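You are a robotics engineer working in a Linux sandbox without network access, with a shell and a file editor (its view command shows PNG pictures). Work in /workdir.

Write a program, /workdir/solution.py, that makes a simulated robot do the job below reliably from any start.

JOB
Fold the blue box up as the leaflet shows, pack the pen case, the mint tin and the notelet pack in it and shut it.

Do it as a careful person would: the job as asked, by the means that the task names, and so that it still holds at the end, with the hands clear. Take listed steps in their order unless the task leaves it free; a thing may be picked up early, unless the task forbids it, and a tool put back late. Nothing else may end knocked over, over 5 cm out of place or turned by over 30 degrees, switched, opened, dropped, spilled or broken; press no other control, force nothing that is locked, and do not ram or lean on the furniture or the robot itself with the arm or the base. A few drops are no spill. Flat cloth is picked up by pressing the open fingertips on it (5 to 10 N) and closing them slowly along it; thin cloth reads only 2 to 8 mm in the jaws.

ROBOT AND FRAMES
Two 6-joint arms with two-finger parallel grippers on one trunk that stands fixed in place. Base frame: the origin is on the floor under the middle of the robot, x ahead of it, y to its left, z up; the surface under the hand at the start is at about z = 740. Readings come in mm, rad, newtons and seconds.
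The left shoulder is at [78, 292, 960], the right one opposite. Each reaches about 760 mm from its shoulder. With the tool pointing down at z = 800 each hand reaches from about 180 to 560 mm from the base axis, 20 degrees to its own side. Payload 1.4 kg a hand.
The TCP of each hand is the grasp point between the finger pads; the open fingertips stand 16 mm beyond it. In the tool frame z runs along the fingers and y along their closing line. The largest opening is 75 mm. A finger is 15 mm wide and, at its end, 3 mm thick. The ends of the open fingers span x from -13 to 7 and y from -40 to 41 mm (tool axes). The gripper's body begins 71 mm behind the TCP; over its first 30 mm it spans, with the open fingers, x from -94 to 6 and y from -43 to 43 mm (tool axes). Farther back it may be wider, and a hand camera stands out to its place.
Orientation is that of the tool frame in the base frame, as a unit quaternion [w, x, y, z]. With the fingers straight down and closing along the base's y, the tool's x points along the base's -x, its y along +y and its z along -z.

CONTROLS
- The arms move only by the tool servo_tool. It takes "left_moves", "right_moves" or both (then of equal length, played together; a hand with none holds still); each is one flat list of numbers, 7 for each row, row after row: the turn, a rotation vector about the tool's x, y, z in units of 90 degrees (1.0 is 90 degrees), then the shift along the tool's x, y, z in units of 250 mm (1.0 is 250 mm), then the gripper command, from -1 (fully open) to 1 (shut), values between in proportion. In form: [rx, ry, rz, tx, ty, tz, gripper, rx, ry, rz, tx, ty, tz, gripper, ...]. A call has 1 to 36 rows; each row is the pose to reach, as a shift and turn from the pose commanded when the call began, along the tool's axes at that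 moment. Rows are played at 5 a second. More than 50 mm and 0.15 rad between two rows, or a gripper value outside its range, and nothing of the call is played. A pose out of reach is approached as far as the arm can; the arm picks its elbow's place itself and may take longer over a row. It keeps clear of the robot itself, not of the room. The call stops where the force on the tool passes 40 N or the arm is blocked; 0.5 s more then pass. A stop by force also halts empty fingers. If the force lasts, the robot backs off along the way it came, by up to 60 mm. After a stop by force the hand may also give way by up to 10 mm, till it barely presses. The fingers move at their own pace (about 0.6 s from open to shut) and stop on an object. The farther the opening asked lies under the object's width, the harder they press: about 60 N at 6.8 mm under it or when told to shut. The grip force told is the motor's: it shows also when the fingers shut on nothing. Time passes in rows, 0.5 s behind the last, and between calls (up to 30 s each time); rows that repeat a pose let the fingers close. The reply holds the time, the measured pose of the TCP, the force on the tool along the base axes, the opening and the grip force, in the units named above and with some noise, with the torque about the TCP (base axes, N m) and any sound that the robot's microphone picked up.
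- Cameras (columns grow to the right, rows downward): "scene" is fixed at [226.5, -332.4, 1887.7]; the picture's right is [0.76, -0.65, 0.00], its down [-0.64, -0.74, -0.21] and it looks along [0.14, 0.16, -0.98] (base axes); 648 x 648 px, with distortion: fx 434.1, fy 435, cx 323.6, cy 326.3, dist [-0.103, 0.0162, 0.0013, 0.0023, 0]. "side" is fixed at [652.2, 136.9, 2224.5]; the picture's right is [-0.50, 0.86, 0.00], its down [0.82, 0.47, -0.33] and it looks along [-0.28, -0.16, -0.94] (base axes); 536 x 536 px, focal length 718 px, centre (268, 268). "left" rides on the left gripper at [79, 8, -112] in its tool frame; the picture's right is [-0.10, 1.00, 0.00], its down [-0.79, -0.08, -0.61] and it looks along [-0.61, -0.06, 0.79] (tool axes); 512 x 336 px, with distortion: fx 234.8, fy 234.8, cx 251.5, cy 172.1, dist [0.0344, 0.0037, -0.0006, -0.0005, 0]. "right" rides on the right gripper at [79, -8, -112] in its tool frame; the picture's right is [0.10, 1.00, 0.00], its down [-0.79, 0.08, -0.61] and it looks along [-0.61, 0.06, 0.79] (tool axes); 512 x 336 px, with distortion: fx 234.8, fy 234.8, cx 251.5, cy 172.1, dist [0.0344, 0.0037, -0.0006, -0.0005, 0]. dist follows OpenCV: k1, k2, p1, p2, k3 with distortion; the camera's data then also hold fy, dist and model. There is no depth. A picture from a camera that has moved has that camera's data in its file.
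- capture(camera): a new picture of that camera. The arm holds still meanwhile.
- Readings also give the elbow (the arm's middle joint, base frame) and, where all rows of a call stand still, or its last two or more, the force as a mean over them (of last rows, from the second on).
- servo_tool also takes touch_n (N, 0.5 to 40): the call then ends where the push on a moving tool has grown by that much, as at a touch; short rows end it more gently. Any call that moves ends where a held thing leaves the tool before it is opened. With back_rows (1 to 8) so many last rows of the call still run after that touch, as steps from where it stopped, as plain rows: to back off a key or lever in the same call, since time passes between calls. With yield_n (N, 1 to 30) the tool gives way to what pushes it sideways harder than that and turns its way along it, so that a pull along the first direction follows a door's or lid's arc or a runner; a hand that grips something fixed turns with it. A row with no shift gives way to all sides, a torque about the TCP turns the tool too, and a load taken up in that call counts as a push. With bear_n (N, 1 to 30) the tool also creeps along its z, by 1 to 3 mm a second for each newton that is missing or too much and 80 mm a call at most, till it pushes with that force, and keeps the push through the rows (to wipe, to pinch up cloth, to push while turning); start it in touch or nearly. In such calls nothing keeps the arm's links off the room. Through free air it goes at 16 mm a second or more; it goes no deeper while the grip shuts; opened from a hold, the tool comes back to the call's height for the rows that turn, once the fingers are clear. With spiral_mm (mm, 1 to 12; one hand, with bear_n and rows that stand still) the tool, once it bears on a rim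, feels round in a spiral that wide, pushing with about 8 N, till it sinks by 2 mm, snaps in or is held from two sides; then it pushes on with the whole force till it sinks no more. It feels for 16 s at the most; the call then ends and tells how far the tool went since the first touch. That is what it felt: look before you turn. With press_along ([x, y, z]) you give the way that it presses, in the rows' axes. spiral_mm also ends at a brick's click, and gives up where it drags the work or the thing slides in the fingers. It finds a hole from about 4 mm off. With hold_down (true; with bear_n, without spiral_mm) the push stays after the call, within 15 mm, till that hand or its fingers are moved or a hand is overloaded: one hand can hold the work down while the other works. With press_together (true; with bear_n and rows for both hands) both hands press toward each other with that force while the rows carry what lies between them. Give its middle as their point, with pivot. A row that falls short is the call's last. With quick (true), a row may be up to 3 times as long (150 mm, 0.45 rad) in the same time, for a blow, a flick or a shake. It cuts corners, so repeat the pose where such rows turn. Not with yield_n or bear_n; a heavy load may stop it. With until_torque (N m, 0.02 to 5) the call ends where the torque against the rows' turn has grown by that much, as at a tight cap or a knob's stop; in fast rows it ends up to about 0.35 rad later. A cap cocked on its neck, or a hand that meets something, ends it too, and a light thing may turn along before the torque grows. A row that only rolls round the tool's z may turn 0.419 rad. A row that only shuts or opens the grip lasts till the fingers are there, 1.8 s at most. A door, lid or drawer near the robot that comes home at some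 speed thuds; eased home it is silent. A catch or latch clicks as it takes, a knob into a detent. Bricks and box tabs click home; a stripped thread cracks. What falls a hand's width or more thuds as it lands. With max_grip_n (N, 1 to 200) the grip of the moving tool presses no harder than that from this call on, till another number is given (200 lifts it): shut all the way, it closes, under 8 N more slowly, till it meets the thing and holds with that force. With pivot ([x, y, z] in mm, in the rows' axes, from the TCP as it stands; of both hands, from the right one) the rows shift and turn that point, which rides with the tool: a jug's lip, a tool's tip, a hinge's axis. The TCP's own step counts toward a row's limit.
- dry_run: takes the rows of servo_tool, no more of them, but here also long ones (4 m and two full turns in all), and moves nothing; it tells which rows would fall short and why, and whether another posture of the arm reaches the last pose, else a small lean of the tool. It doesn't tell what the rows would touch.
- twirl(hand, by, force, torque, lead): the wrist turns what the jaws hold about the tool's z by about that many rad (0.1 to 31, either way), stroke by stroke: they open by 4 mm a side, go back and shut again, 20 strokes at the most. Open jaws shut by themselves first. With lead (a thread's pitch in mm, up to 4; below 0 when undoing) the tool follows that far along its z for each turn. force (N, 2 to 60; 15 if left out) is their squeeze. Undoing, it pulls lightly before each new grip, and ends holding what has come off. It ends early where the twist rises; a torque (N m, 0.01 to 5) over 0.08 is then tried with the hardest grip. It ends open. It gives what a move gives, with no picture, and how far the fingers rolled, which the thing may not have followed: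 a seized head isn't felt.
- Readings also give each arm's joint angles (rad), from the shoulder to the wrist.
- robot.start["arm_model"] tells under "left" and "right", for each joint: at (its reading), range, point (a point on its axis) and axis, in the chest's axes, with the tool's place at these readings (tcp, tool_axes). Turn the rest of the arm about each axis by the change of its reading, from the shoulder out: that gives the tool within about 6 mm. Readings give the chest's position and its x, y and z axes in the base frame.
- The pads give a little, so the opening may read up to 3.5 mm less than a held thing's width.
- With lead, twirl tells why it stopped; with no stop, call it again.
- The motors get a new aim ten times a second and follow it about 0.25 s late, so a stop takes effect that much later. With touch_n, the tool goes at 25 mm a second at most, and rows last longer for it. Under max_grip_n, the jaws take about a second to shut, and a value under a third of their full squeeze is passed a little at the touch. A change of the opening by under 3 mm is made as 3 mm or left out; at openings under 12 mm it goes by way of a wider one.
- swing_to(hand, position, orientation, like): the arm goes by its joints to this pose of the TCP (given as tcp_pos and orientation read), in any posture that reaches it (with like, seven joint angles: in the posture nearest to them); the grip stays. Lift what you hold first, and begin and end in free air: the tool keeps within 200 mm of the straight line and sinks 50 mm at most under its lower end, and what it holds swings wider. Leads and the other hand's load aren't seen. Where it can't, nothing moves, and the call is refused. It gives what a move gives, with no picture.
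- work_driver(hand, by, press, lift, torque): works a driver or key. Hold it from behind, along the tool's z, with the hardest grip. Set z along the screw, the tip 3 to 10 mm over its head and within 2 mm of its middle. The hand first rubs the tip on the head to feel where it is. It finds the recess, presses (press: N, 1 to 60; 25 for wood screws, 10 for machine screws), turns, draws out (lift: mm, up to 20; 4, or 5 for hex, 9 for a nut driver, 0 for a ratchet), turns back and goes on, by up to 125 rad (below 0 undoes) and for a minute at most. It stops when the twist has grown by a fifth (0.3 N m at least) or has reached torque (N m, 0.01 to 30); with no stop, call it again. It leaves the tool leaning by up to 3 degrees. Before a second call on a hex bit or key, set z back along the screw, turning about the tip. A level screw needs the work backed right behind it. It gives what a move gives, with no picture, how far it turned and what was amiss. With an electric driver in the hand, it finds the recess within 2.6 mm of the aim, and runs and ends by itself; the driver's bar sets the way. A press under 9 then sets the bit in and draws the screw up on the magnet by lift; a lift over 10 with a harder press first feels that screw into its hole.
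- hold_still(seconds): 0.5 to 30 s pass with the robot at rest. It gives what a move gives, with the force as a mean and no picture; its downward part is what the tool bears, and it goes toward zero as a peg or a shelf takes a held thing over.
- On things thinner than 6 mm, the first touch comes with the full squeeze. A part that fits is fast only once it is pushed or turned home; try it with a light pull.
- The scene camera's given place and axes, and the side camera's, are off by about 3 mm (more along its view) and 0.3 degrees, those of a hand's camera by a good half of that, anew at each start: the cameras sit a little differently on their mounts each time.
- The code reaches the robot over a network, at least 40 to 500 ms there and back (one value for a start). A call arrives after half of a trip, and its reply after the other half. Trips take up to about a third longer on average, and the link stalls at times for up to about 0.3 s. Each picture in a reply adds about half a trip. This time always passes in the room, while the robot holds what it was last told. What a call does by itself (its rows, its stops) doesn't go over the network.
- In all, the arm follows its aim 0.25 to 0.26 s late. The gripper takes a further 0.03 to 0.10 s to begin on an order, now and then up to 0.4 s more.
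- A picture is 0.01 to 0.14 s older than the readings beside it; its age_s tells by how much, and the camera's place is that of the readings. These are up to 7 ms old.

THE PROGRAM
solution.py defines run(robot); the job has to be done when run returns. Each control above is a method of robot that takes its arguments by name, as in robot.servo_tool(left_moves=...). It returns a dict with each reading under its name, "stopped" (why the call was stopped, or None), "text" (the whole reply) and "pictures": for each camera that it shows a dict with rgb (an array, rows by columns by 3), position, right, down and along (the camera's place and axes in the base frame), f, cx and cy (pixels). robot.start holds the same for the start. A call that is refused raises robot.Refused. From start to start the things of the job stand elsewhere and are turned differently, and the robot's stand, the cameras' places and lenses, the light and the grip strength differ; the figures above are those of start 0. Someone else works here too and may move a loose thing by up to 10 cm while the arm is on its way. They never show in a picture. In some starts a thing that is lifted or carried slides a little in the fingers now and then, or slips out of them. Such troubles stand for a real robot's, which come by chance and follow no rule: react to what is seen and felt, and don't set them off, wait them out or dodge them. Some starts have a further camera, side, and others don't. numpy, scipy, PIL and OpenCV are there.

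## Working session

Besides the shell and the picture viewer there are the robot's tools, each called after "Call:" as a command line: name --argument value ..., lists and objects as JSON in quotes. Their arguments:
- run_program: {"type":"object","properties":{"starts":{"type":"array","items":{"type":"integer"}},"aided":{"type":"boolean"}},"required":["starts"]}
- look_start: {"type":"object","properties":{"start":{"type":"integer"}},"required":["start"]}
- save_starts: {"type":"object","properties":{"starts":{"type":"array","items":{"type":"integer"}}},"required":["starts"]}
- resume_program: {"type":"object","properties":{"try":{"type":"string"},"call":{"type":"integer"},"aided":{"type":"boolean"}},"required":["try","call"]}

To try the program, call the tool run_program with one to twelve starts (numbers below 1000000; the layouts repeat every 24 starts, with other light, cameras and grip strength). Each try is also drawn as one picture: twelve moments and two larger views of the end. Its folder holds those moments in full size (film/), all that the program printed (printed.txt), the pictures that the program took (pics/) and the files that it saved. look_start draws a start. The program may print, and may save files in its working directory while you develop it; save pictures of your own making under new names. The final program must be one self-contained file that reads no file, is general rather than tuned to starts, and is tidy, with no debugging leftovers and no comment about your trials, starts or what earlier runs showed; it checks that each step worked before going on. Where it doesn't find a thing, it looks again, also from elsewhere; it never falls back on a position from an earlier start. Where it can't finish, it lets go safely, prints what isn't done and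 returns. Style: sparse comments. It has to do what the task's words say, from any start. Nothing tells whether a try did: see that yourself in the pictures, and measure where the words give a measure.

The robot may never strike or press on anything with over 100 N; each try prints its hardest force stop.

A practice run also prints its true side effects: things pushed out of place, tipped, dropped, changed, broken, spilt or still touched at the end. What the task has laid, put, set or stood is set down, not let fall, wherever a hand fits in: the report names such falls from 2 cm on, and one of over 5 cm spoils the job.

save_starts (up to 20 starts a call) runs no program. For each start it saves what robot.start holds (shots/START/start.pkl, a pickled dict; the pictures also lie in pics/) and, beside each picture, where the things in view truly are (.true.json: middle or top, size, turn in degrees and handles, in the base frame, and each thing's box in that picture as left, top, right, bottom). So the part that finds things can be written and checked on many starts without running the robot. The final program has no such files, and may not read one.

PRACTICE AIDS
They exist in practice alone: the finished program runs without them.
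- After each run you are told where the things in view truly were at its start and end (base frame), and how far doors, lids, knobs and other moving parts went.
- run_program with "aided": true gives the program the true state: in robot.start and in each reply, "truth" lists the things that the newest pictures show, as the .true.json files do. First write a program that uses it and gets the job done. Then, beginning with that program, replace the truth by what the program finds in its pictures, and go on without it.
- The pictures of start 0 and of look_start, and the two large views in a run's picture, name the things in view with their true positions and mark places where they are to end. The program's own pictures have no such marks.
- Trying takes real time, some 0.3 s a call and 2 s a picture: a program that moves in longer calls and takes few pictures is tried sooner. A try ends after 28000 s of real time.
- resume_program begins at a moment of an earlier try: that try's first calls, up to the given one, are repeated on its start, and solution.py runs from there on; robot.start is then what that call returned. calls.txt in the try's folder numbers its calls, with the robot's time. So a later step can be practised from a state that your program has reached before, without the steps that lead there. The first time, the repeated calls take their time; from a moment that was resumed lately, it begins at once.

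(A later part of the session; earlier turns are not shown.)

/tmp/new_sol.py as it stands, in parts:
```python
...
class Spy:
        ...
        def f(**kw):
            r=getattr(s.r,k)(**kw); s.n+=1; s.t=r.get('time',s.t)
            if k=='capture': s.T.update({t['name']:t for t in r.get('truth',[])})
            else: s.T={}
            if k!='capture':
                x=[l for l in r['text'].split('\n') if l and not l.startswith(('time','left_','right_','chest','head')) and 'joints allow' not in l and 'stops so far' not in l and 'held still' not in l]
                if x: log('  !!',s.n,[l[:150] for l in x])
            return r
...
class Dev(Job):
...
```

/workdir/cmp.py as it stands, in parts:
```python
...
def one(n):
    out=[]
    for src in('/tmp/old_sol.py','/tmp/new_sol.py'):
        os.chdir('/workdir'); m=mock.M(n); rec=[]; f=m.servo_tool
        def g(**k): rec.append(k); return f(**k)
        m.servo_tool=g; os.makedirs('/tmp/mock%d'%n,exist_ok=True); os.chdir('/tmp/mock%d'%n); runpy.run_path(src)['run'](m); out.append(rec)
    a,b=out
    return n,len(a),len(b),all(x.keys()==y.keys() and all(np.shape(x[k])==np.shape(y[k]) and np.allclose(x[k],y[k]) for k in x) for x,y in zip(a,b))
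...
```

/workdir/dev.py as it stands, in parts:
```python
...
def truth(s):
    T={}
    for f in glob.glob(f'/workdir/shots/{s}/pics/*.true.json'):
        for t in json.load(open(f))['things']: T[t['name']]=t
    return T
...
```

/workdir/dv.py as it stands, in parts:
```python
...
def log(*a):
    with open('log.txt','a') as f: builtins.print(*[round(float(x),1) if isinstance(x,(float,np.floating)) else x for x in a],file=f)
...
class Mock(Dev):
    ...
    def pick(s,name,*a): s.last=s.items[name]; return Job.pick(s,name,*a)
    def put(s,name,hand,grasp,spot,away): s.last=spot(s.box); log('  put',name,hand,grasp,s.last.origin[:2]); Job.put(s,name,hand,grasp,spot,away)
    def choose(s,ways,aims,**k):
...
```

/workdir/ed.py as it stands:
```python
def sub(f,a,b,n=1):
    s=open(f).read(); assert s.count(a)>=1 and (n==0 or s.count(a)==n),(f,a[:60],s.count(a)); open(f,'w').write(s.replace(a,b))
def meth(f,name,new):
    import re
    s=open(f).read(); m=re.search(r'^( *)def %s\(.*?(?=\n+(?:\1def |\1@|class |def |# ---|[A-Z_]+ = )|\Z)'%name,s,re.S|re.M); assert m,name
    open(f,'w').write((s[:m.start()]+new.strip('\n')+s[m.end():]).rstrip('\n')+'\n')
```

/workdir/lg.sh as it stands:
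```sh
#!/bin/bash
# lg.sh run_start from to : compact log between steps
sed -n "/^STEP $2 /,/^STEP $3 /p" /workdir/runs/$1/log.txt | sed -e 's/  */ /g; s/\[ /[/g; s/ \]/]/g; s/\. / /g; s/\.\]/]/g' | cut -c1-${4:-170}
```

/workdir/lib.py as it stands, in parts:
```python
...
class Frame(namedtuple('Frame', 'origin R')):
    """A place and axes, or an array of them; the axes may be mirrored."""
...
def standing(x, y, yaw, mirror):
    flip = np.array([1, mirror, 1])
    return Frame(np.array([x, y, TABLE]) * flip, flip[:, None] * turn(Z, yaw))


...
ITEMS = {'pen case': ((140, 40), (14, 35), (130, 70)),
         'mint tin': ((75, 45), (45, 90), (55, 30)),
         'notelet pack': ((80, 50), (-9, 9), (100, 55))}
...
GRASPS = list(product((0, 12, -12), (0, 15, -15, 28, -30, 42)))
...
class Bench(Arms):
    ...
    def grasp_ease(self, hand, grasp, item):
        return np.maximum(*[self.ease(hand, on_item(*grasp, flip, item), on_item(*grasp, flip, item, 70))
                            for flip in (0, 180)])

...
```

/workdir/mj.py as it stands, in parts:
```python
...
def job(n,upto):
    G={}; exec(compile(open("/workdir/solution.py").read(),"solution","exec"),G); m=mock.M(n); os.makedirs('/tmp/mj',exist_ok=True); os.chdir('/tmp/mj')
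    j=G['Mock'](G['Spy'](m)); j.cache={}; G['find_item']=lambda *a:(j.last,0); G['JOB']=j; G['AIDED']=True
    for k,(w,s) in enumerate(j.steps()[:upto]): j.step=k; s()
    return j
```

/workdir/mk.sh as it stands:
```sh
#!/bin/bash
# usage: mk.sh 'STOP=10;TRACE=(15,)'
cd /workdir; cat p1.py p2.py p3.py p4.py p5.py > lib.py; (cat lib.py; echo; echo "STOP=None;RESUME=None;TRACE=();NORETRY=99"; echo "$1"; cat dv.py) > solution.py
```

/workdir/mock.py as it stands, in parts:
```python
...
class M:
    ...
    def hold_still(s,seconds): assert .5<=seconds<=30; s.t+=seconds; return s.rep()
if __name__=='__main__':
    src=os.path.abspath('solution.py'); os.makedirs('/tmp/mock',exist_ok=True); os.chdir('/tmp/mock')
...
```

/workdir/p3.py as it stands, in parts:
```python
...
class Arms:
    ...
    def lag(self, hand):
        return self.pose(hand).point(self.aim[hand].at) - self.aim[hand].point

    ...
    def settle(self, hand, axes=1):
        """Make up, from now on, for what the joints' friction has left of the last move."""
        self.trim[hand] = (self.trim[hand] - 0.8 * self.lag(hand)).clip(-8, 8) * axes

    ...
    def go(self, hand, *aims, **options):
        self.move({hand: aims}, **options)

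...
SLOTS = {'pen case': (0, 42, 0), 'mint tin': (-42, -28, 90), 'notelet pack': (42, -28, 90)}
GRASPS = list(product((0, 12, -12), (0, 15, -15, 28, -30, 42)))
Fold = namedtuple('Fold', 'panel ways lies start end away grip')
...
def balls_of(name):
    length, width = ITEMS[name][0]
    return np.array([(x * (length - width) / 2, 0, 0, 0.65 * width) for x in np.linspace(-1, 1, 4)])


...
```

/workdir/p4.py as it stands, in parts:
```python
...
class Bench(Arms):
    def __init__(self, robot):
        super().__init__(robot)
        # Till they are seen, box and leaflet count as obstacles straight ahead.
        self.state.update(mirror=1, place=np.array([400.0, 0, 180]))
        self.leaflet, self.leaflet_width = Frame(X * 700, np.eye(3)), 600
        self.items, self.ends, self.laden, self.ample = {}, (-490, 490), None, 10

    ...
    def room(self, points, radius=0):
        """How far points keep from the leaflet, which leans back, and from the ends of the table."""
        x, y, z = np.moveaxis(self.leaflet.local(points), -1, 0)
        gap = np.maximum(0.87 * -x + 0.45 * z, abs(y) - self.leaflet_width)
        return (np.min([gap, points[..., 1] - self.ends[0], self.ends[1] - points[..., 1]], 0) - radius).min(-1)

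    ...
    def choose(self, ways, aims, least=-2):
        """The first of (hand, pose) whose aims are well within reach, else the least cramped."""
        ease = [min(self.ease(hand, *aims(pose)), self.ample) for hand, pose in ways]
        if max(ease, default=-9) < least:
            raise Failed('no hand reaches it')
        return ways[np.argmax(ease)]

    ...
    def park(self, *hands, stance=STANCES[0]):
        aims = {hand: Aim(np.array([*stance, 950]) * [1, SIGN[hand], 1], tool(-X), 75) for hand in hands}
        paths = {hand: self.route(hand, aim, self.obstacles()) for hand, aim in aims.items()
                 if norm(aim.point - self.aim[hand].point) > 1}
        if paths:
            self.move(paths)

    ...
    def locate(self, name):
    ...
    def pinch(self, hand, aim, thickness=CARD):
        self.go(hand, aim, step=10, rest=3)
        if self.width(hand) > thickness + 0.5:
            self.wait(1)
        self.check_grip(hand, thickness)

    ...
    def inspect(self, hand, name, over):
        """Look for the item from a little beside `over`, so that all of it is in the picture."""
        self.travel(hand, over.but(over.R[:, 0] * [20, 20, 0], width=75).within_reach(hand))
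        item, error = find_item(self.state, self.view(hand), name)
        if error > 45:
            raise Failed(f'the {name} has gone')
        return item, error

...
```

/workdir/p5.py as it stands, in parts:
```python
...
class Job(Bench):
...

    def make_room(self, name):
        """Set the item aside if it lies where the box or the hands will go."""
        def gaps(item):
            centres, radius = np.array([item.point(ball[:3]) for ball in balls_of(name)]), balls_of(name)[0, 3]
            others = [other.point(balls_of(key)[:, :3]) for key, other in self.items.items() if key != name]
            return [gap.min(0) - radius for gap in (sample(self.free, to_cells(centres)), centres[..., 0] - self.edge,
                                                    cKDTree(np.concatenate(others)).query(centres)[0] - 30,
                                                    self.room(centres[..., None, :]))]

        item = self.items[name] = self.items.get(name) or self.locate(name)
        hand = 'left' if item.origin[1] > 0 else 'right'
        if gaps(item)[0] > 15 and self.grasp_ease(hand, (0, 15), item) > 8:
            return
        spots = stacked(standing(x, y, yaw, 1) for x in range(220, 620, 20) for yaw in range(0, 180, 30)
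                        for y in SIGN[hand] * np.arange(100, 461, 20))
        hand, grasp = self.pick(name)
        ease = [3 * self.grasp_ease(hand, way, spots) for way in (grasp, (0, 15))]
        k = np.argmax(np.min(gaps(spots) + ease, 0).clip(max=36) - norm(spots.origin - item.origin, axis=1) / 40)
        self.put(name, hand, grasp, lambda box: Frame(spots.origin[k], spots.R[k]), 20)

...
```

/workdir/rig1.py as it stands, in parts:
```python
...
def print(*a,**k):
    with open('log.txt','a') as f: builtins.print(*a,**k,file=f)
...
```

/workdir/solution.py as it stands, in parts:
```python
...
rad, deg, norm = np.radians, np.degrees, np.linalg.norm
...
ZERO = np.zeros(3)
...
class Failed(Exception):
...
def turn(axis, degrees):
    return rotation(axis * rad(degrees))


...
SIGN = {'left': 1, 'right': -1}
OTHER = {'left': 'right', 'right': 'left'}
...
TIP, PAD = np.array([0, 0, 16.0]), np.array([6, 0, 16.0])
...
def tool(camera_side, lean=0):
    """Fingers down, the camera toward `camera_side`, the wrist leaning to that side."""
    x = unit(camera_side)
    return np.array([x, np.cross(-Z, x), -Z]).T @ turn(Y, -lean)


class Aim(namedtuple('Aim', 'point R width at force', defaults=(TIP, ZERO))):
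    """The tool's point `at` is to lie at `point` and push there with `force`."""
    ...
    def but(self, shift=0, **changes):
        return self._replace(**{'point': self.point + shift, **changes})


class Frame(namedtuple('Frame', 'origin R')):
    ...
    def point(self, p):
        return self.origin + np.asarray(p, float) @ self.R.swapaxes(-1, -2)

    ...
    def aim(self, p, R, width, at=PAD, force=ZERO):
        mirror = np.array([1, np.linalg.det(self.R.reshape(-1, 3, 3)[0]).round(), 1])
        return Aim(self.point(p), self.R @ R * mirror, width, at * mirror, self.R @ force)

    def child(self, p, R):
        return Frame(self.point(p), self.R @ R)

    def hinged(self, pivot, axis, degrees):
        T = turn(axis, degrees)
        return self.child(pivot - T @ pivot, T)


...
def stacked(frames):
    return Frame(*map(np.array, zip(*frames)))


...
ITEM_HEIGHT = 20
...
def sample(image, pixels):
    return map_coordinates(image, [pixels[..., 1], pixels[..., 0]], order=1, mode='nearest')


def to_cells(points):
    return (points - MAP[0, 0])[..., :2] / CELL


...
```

```bash
cd /workdir; ls runs/067_start110/pics | grep png | sed -n '18,40p' | tr '\n' ' '; echo; ls runs/067_start114/pics | grep png | tail -22 | tr '\n' ' '; echo; sed -n '36,52p' runs/067_start110/calls.txt | tr '\n' ';'; echo; sed -n '470,490p' runs/067_start114/calls.txt | tr '\n' ';'
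```

```text
039_right.png 042_right.png 044_right.png 047_scene.png 048_scene.png 049_scene.png 050_scene.png 052_left.png 067_scene.png 069_scene.png 070_scene.png 072_left.png 086_scene.png 088_scene.png 089_scene.png 098_scene.png 100_scene.png 101_scene.png 
458_right.png 459_scene.png 462_right.png 463_scene.png 473_right.png 474_scene.png 479_left.png 480_scene.png 487_right.png 488_scene.png 498_right.png 499_scene.png 505_right.png 516_scene.png 518_scene.png 519_scene.png 527_scene.png 529_scene.png 530_scene.png 538_scene.png 540_scene.png 541_scene.png 
36 65.6 s capture;37 69.6 s servo_tool;38 69.8 s capture;39 79.1 s capture;40 79.4 s capture;41 79.7 s capture;42 84.0 s servo_tool;43 84.1 s capture;44 85.5 s servo_tool;45 86.5 s servo_tool;46 90.2 s servo_tool;47 91.7 s servo_tool;48 92.9 s servo_tool;49 94.6 s servo_tool;50 95.8 s servo_tool;51 97.1 s servo_tool;52 101.0 s servo_tool;
470 819.1 s servo_tool;471 820.4 s servo_tool;472 823.1 s servo_tool;473 825.8 s servo_tool;474 826.0 s capture;475 827.6 s servo_tool;476 828.7 s servo_tool;477 832.2 s servo_tool;478 833.7 s servo_tool;479 835.0 s servo_tool;480 836.7 s servo_tool;481 838.0 s servo_tool;482 839.2 s servo_tool;483 842.0 s servo_tool;484 844.3 s servo_tool;485 844.5 s capture;486 846.9 s servo_tool;487 847.1 s capture;488 856.3 s capture;489 858.1 s servo_tool;490 859.4 s servo_tool;
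```

```bash
cd /workdir && python3 - <<'E'
import cv2,numpy as np
def L(r,n):
    im=cv2.imread(f'runs/067_start{r}/pics/{n}.png'); return cv2.resize(im,(int(im.shape[1]*330/im.shape[0]),330),interpolation=cv2.INTER_AREA)
a=np.hstack([L(110,'049_scene'),L(110,'052_left'),L(110,'069_scene')]); b=np.hstack([L(114,'499_scene'),L(114,'505_right'),L(114,'518_scene')])
c=np.hstack([L(110,'070_scene'),L(110,'072_left'),L(110,'088_scene')])
cv2.imwrite('v/f.png',np.vstack([a,c,b]))
E
sed -n '52,70p' runs/067_start110/calls.txt | tr '\n' ';'
```

```text
52 101.0 s servo_tool;53 103.3 s servo_tool;54 103.5 s capture;55 105.9 s servo_tool;56 106.0 s capture;57 107.6 s capture;58 112.3 s servo_tool;59 112.4 s capture;60 113.8 s servo_tool;61 114.9 s servo_tool;62 118.5 s servo_tool;63 120.0 s servo_tool;64 121.3 s servo_tool;65 122.9 s servo_tool;66 124.2 s servo_tool;67 125.4 s servo_tool;68 129.3 s servo_tool;69 131.7 s servo_tool;70 131.8 s capture;
```

View /workdir/v/f.png

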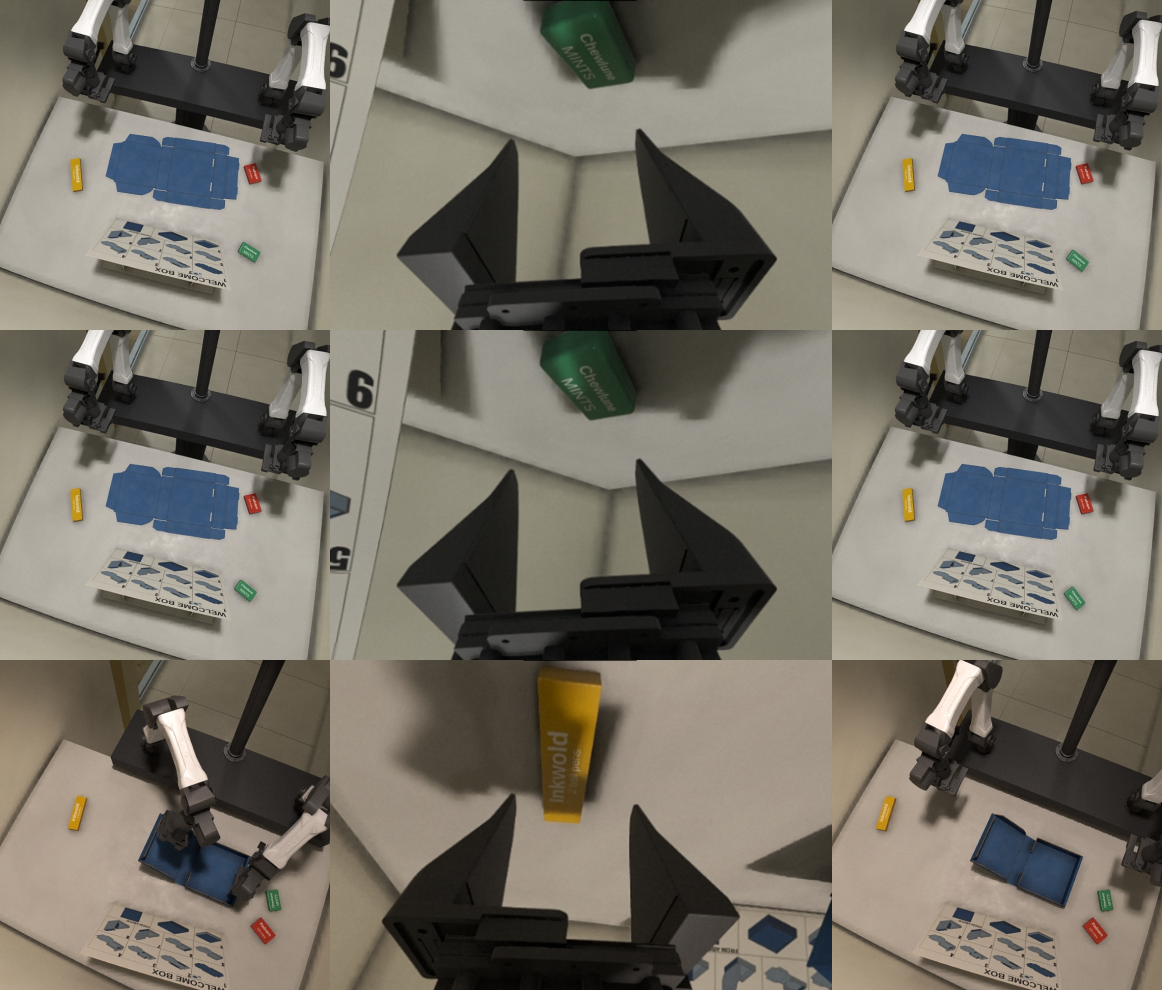

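```bash
cd /workdir && ./mk.sh 'STOP=4;NORETRY=3;TRACE=(3,)' && python3 - <<'E'
import dev,lib,numpy as np
from lib import *
import mock
np.set_printoptions(precision=0,suppress=True,linewidth=200)
b=Bench(mock.M(0)); b.leaflet=Frame(X*2000,np.eye(3)); b.ends=(-900,900)
print('best unskewed ease (left), min over yaw / max over yaw')
for y in (150,300,450,580):
    print(y,' '.join('%d:%d/%d'%(x,min(e),max(e)) for x in (150,180,220,260,300,500,550,600,640,680,720) for e in [[max(b.grasp_ease('left',g,standing(x,y,yaw,1)) for g in GRASPS) for yaw in range(0,180,20)]]))
for n in range(24):
    T=dev.truth(n)
    for k in ITEMS:
        t=T[k]; it=standing(*t['centre'][:2],t['yaw'],1); h='left' if it.origin[1]>0 else 'right'
        e=[b.grasp_ease(h,g,it) for g in GRASPS]
        if max(e)<14: print(n,k,t['centre'][:2],t['yaw'],round(max(e)),GRASPS[np.argmax(e)])
E
```

```text
best unskewed ease (left), min over yaw / max over yaw
150 150:-11/7 180:-8/11 220:11/27 260:22/35 300:27/43 500:30/31 550:22/30 600:8/20 640:-7/14 680:-7/14 720:-7/-7
300 150:-11/7 180:-8/11 220:11/22 260:21/31 300:31/39 500:30/35 550:27/30 600:17/25 640:2/15 680:-7/14 720:-7/7
450 150:3/14 180:10/19 220:16/27 260:25/35 300:27/43 500:30/31 550:22/30 600:8/20 640:-7/14 680:-7/14 720:-7/-7
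580 150:24/40 180:24/41 220:32/42 260:34/45 300:36/43 500:19/28 550:5/19 600:-7/14 640:-7/12 680:-7/-7 720:-7/-7
10 notelet pack [189.0, 62.0] -164.0 13 (-12, -30)
12 mint tin [693.0, 402.0] 58.0 6 (12, 42)
14 mint tin [667.0, 364.0] 72.0 6 (-12, -30)
15 mint tin [681.0, 423.0] 132.0 4 (12, -30)
```

Call:
run_program --starts '[110]' --aided true

```text
start 110: the program ran to its end; ended at 92 s after 55 calls; force stops 0; side effects: gift mints is still touched; picture: runs/068_start110/film.png
truly, at the start (base frame, mm): blue box middle [409.0, 78.0, 741.0], turned -173.0 degrees; pen case middle [553.0, -381.0, 750.0], turned 26.0 degrees; blue box inside top [410.0, 77.0, 743.0], turned -173.0 degrees; mint tin middle [667.0, 364.0, 750.0], turned 72.0 degrees; notelet pack middle [354.0, 324.0, 749.0], turned 27.0 degrees; blue box right back ear middle [303.0, -50.0, 741.0], turned to 0.0 degrees (shut 90.0, open 0.0); blue box right lid wing middle [326.0, -162.0, 741.0], turned to 0.0 degrees (shut 90.0, open 0.0); blue box back wall middle [423.0, -37.0, 741.0], turned to -0.0 degrees (shut 90.0, open 0.0); blue box lid middle [436.0, -146.0, 741.0], turned to 0.0 degrees (shut 90.0, open 0.0); blue box right front ear middle [276.0, 181.0, 741.0], turned to -0.0 degrees (shut 90.0, open 0.0); blue box right side middle [290.0, 65.0, 741.0], turned to 0.0 degrees (shut 90.0, open 0.0); blue box front wall middle [396.0, 193.0, 741.0], turned to -0.0 degrees (shut 90.0, open 0.0); blue box wall top middle [393.0, 221.0, 741.0], turned to -0.0 degrees (shut 90.0, open 0.0); blue box lid flap middle [448.0, -252.0, 741.0], turned to 0.0 degrees (shut 90.0, open 0.0); blue box inner wall middle [390.0, 247.0, 741.0], turned to 0.0 degrees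 (shut 90.0, open 0.0); blue box left lid wing middle [546.0, -137.0, 741.0], turned to 0.0 degrees (shut 90.0, open 0.0)
truly, at the end (base frame, mm): blue box middle [409.0, 78.0, 741.0], turned -173.0 degrees; pen case middle [553.0, -381.0, 750.0], turned 26.0 degrees; blue box inside top [410.0, 77.0, 743.0], turned -173.0 degrees; mint tin middle [693.0, 359.0, 750.0], turned 58.0 degrees; notelet pack middle [354.0, 324.0, 749.0], turned 27.0 degrees; blue box left front ear middle [516.0, 209.0, 741.0], turned to -0.0 degrees (shut 90.0, open 0.0); blue box inner wall middle [390.0, 247.0, 741.0], turned to 0.0 degrees (shut 90.0, open 0.0); blue box left side middle [529.0, 92.0, 741.0], turned to 0.0 degrees (shut 90.0, open 0.0); blue box right lid wing middle [326.0, -162.0, 741.0], turned to 0.0 degrees (shut 90.0, open 0.0); blue box wall top middle [393.0, 221.0, 741.0], turned to -0.0 degrees (shut 90.0, open 0.0); blue box front wall middle [396.0, 193.0, 741.0], turned to -0.0 degrees (shut 90.0, open 0.0); blue box lid flap middle [448.0, -252.0, 741.0], turned to 0.0 degrees (shut 90.0, open 0.0); box leaflet middle [762.0, 47.0, 873.0], turned -87.0 degrees; blue box lid middle [436.0, -146.0, 741.0], turned to 0.0 degrees (shut 90.0, open 0.0); blue box right back ear middle [303.0, -50.0, 741.0], turned to 0.0 degrees (shut 90.0, open 0.0); blue box left back ear middle [542.0, -22.0, 741.0], turned to 0.0 degrees (shut 90.0, open 0.0)
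truly, parts that move: blue box right back ear turns from 90 (shut) to 0 (open) degrees: 0 at the start, 0 to 0 on the way, 0 at the end; blue box right lid wing turns from 90 (shut) to 0 (open) degrees: 0 at the start, 0 to 0 on the way, 0 at the end; blue box back wall turns from 90 (shut) to 0 (open) degrees: -0 at the start, -0 to -0 on the way, -0 at the end; blue box lid turns from 90 (shut) to 0 (open) degrees: 0 at the start, 0 to 0 on the way, 0 at the end; blue box right front ear turns from 90 (shut) to 0 (open) degrees: -0 at the start, -0 to -0 on the way, -0 at the end; blue box right side turns from 90 (shut) to 0 (open) degrees: 0 at the start, 0 to 0 on the way, 0 at the end; blue box front wall turns from 90 (shut) to 0 (open) degrees: -0 at the start, -0 to -0 on the way, -0 at the end; blue box wall top turns from 90 (shut) to 0 (open) degrees: -0 at the start, -0 to -0 on the way, -0 at the end
```

```bash
cd /workdir && grep calib runs/068_start110/log.txt; ./lg.sh 068_start110 1 5 | grep -v "true [0-9]"; ls runs/068_start110/pics | grep png | tail -9 | tr '\n' ' '; python3 - <<'E'
import cv2,glob,numpy as np
f=sorted(glob.glob('runs/068_start110/pics/*_left.png'))[-4:]
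cv2.imwrite('v/f.png',cv2.resize(np.hstack([cv2.imread(x) for x in f]),None,fx=.55,fy=.55,interpolation=cv2.INTER_AREA))
E
```

```text
  calib [ 0.1  0.5 -0.4  2.7  0.9 -1.5  8.9 -2.6  0.3] [ 0.1  0.2 -0.3  1.7  0.9  0.1  5.4 -0.8  0.4]
STEP 1 find the things call 38 t 70 real 111
 item 39 pen case scene 0 [550.5 -380.5] 25.5 e 1.8 true [553.0, -381.0, 750.0] 26.0 0
 item 40 mint tin scene 0 [663.5 363] 71.6 e 1.3 true [667.0, 364.0, 750.0] 72.0 0
 item 41 notelet pack scene 0 [350.5 324] 26.6 e 2.4 true [354.0, 324.0, 749.0] 27.0 0
 plan [390 10 176] [440 120 158] edge 212.5 leaflet [654.1 39.6] 241.5
STEP 2 set the pen case aside call 41 t 70 real 129
STEP 3 set the mint tin aside call 41 t 70 real 129
 item 43 mint tin left 0 [653.3 358.5] 71.6 e 2.1 true [667.0, 364.0, 750.0] 72.0 0
 44 pick l at [-274.6 -247.8 76.9] lag [-0.1 2.7 4.3] F [-2 0 0] w 69.9 0
 47 pick l at [-277.2 -247.1 41.8] lag [-1.7 2.2 5.2] F [3 -1 0] w 69.9 0
 50 pick l at [-275.2 -250.9 12.6] lag [0.3 -1.6 -0.1] F [1 0 2] w 69.9 0
 53 pinch l at [-282.4 -251.6 19] lag [-7 -2.2 6.4] F [-1 0 1] w 0.0 21
GAVE UP 3 53 the fingers do not hold it ['make_room', 'pick', 'pinch', 'check_grip']
052_left.png 055_side.png 056_left.png 058_side.png 059_left.png 061_side.png 062_left.png 065_side.png 066_left.png 
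```

View /workdir/v/f.png

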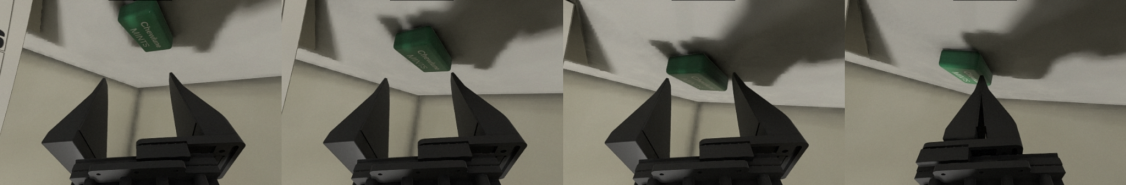

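```bash
cd /workdir && python3 - <<'E'
from ed import *
sub('p3.py',"(0, 15, -15, 28, -30, 42)))","(0, 15, -15, 28, -30)))\nPRESSES = list(product((0, 20, -20, 35, -35, 50, -50), range(0, 360, 30)))")
meth('p3.py','on_item','''
def raised(aim, away):
    """Well above the table, the fingers keep off the robot's shelf."""
    return aim.but(away * Z + (235 - aim.point[..., :1]).clip(0) * X * (away > 40))


def on_item(tilt, lean, flip, item, away=0):
    height = 5 + abs(tilt) / 3 + (lean / 22) ** 2
    return raised(item.aim(height * Z, turn(Z, flip) @ turn(X, tilt) @ tool(X, lean), 0, TIP), away)


def atop(tilt, heading, item, away=0, force=0):
    R = np.broadcast_to(turn(Z, heading) @ turn(X, tilt) @ tool(X), item.R.shape)
    return raised(Aim(item.origin + ITEM_HEIGHT * Z, R, 0, TIP, -force * Z), away)
''')
sub('p4.py',"self.items, self.ends, self.laden, self.ample = {}, (-490, 490), None, 10",
 "self.edge, self.ends = 100, (-490, 490)\n        self.items, self.laden, self.ample = {}, None, 10")
meth('p4.py','pick','''
    def best_spot(self, name, item, spots, gaps):
        """The spot nearest to the item that leaves these gaps, and keeps off other things and the table's rim."""
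        others = [other.point(balls_of(key)[:, :3]) for key, other in self.items.items() if key != name]
        for *place, radius in balls_of(name):
            centre = spots.point(place)
            gaps = gaps + [centre[:, 0] - self.edge - radius, self.room(centre[:, None], radius),
                           cKDTree(np.concatenate(others)).query(centre)[0] - 30 - radius]
        k = np.argmax(np.min(gaps, 0).clip(max=36) - norm(spots.origin - item.origin, axis=1) / 40)
        return Frame(spots.origin[k], spots.R[k])

    def slide(self, name, hand, pose, item):
        """Press the fingertips on the item and draw it to where it can be grasped."""
        spots = stacked(item.child(turn(Z, heading) @ X * distance, np.eye(3))
                        for heading in range(0, 360, 15) for distance in range(40, 201, 20))
        ease = np.max([self.grasp_ease(hand, (0, lean), spots) for lean in (0, 15, -15)], 0)
        spot = self.best_spot(name, item, spots, [2 * ease, 6 * self.ease(hand, pose(spots), pose(spots, 70))])
        self.go(hand, pose(item, 45), pose(item, 12), step=22, max_grip_n=200)
        self.settle(hand)
        self.go(hand, pose(item, -4), pose(item, 0, 6), pose(spot, 0, 6), pose(spot, 12), step=8)
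        return self.inspect(hand, name, pose(spot, 70))[0]

    def reach_for(self, name, goal):
        """Hover over the item, in a way that also suits its goal, and look till it lies still."""
        def aims(pose):
            return pose(item), pose(item, 70)

        item = self.items.pop(name, None) or self.locate(name)
        for _ in range(6):
            hands = sorted(SIGN, key=lambda hand: -SIGN[hand] * item.origin[1])
            grasps = [(hand, partial(on_item, *grasp, flip)) for grasp, hand, flip in product(GRASPS, hands, (0, 180))
                      if goal is None or self.grasp_ease(hand, grasp, goal) > 6]
            try:
                hand, pose = self.choose(grasps, aims, least=6)
            except Failed:
                hand, pose = self.choose([(hand, partial(atop, *press)) for press in PRESSES for hand in hands], aims)
            self.park(OTHER[hand])
            before, item = item, self.inspect(hand, name, pose(item, 70))[0]
            alike = item.R[:, 0] @ before.R[:, 0]
            if norm(item.origin - before.origin) < 15 and abs(alike) > 0.95:
                if pose.func is on_item:
                    return hand, pose, item.hinged(ZERO, Z, 180 * (alike < 0))
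                item = self.slide(name, hand, pose, item)
        raise Failed(f'the {name} does not stay within reach')

    def pick(self, name, goal=None):
        """Returns the hand that holds the item, and its tilt and lean."""
        width = ITEMS[name][0][1]
        hand, pose, item = self.reach_for(name, goal)
        self.go(hand, *[pose(item, away).but(width=width + 25) for away in (60, 24)], step=22, max_grip_n=35)
        self.settle(hand)
        self.go(hand, pose(item).but(width=width + 25), step=12)
        if self.lag(hand)[2] > 6:
            raise Failed(f'the fingers do not get round the {name}')
        self.pinch(hand, pose(item), width)
        self.laden = hand
        self.go(hand, pose(item, 20), step=12, carrying=True)
        return hand, pose.args[:2]
''')
meth('p5.py','make_room','''
    def make_room(self, name):
        """Set the item aside if it lies where the box or the hands will go, or is hard to reach."""
        def gap(item):
            return np.min([sample(self.free, to_cells(item.point(ball[:3])[None]))[0] - ball[3]
                           for ball in balls_of(name)], 0)

        item = self.items[name] = self.items.get(name) or self.locate(name)
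        hand = 'left' if item.origin[1] > 0 else 'right'
        if gap(item) > 15 and self.grasp_ease(hand, (0, 15), item) > 8:
            return
        spots = stacked(standing(x, y, yaw, 1) for x in range(220, 620, 20) for yaw in range(0, 180, 30)
                        for y in SIGN[hand] * np.arange(100, 461, 20))
        hand, grasp = self.pick(name)
        ease = [3 * self.grasp_ease(hand, way, spots) for way in (grasp, (0, 15))]
        spot = self.best_spot(name, item, spots, [gap(spots), *ease])
        self.put(name, hand, grasp, lambda box: spot, 20)
''')
sub('dv.py',"    def put(s,name,hand,grasp,spot,away): s.last","""    def best_spot(s,*a):
        s.last=Job.best_spot(s,*a); return s.last
    def slide(s,name,hand,pose,item): r=Job.slide(s,name,hand,pose,item); log('  slide',s.step,name,hand,pose.args,item.origin[:2],r.origin[:2]); return r
    def put(s,name,hand,grasp,spot,away): s.last""")
E
./mk.sh '' && cat > mp.py <<'E'
import mock,runpy,os,sys,re,shutil
from multiprocessing import Pool
def one(n):
    os.chdir('/workdir'); m=mock.M(n); d='/tmp/mock%d'%n; shutil.rmtree(d,True); os.makedirs(d); os.chdir(d); runpy.run_path('/workdir/solution.py')['run'](m)
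    L=open('log.txt').read().split('\n')
    return '%d %s '%(n,'ok' if any('END ok' in l for l in L) else 'BAD')+re.sub(' +',' ',' '.join(l[:150] for l in L if not re.search('^   look|  put |END ok|plan|====',l)))[:500]
if __name__=='__main__': print('\n'.join(Pool(4).map(one,range(24) if sys.argv[1]=='all' else list(map(int,sys.argv[1:])))))
E
OMP_NUM_THREADS=1 timeout 570 python3 mp.py all
```

```text
0 ok 
1 ok  LOW 0 ['survey', 'find_box', 'park'] -27.6 4.5 left 
2 ok 
3 ok 
4 ok 
5 ok  drawn 
6 ok 
7 ok 
8 ok  LOW 3 ['put', 'travel', 'go'] 0.7 28.2 left 
9 ok  tight 5 5.6 right [1, -1, -75] 
10 ok 
11 ok 
12 ok  slide 3 mint tin left (35, 300) [693. 402.] [537.1 366. ] drawn 
13 ok 
14 ok  slide 3 mint tin left (50, 300) [667. 364.] [530.1 334.9] 
15 ok  slide 3 mint tin left (35, 270) [681. 423.] [538.4 350.4] drawn 
16 ok  LOW 0 ['survey', 'find_box', 'park'] -1.8 18.4 left LOW 19 ['inspect', 'travel', 'go'] 0.3 25.4 right 
17 ok 
18 ok 
19 ok 
20 ok  LOW 5 ['hook', 'hook', 'go'] -0.4 43.5 left 
21 ok 
22 ok 
23 ok 
```

```bash
cd /workdir && ./mk.sh 'STOP=4' && cat >> solution.py <<'E'
def _choose(s,ways,aims,least=-2):
    if least==6 and getattr(s,'forced',0): raise Failed('forced')
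    return Job.choose(s,ways,aims,least)
def _slide(s,name,hand,pose,item):
    s.forced=0; log('  SLIDE',name,hand,pose.args,item.origin[:2]); r=Job.slide(s,name,hand,pose,item); log('  SLID',r.origin[:2],'meant',s.meant.origin[:2]); return r
def _best(s,*a): s.meant=Job.best_spot(s,*a); return s.meant
Dev.choose=_choose; Dev.slide=_slide; Dev.best_spot=_best
Dev.meant=property(lambda s:Frame(*s._m),lambda s,v:setattr(s,'_m',tuple(v)))
def extra(j):
    for name in 'notelet pack','pen case':
        ends=j.ends; y=j.items[name].origin[1]
        if abs(y)>300: j.ends=(y-35,ends[1]) if y<0 else (ends[0],y+35)
        j.forced=1
        h,p,it=j.reach_for(name,None); j.items[name]=it; j.ends=ends
    j.park(*SIGN)
E
```

```text
(no output)
```

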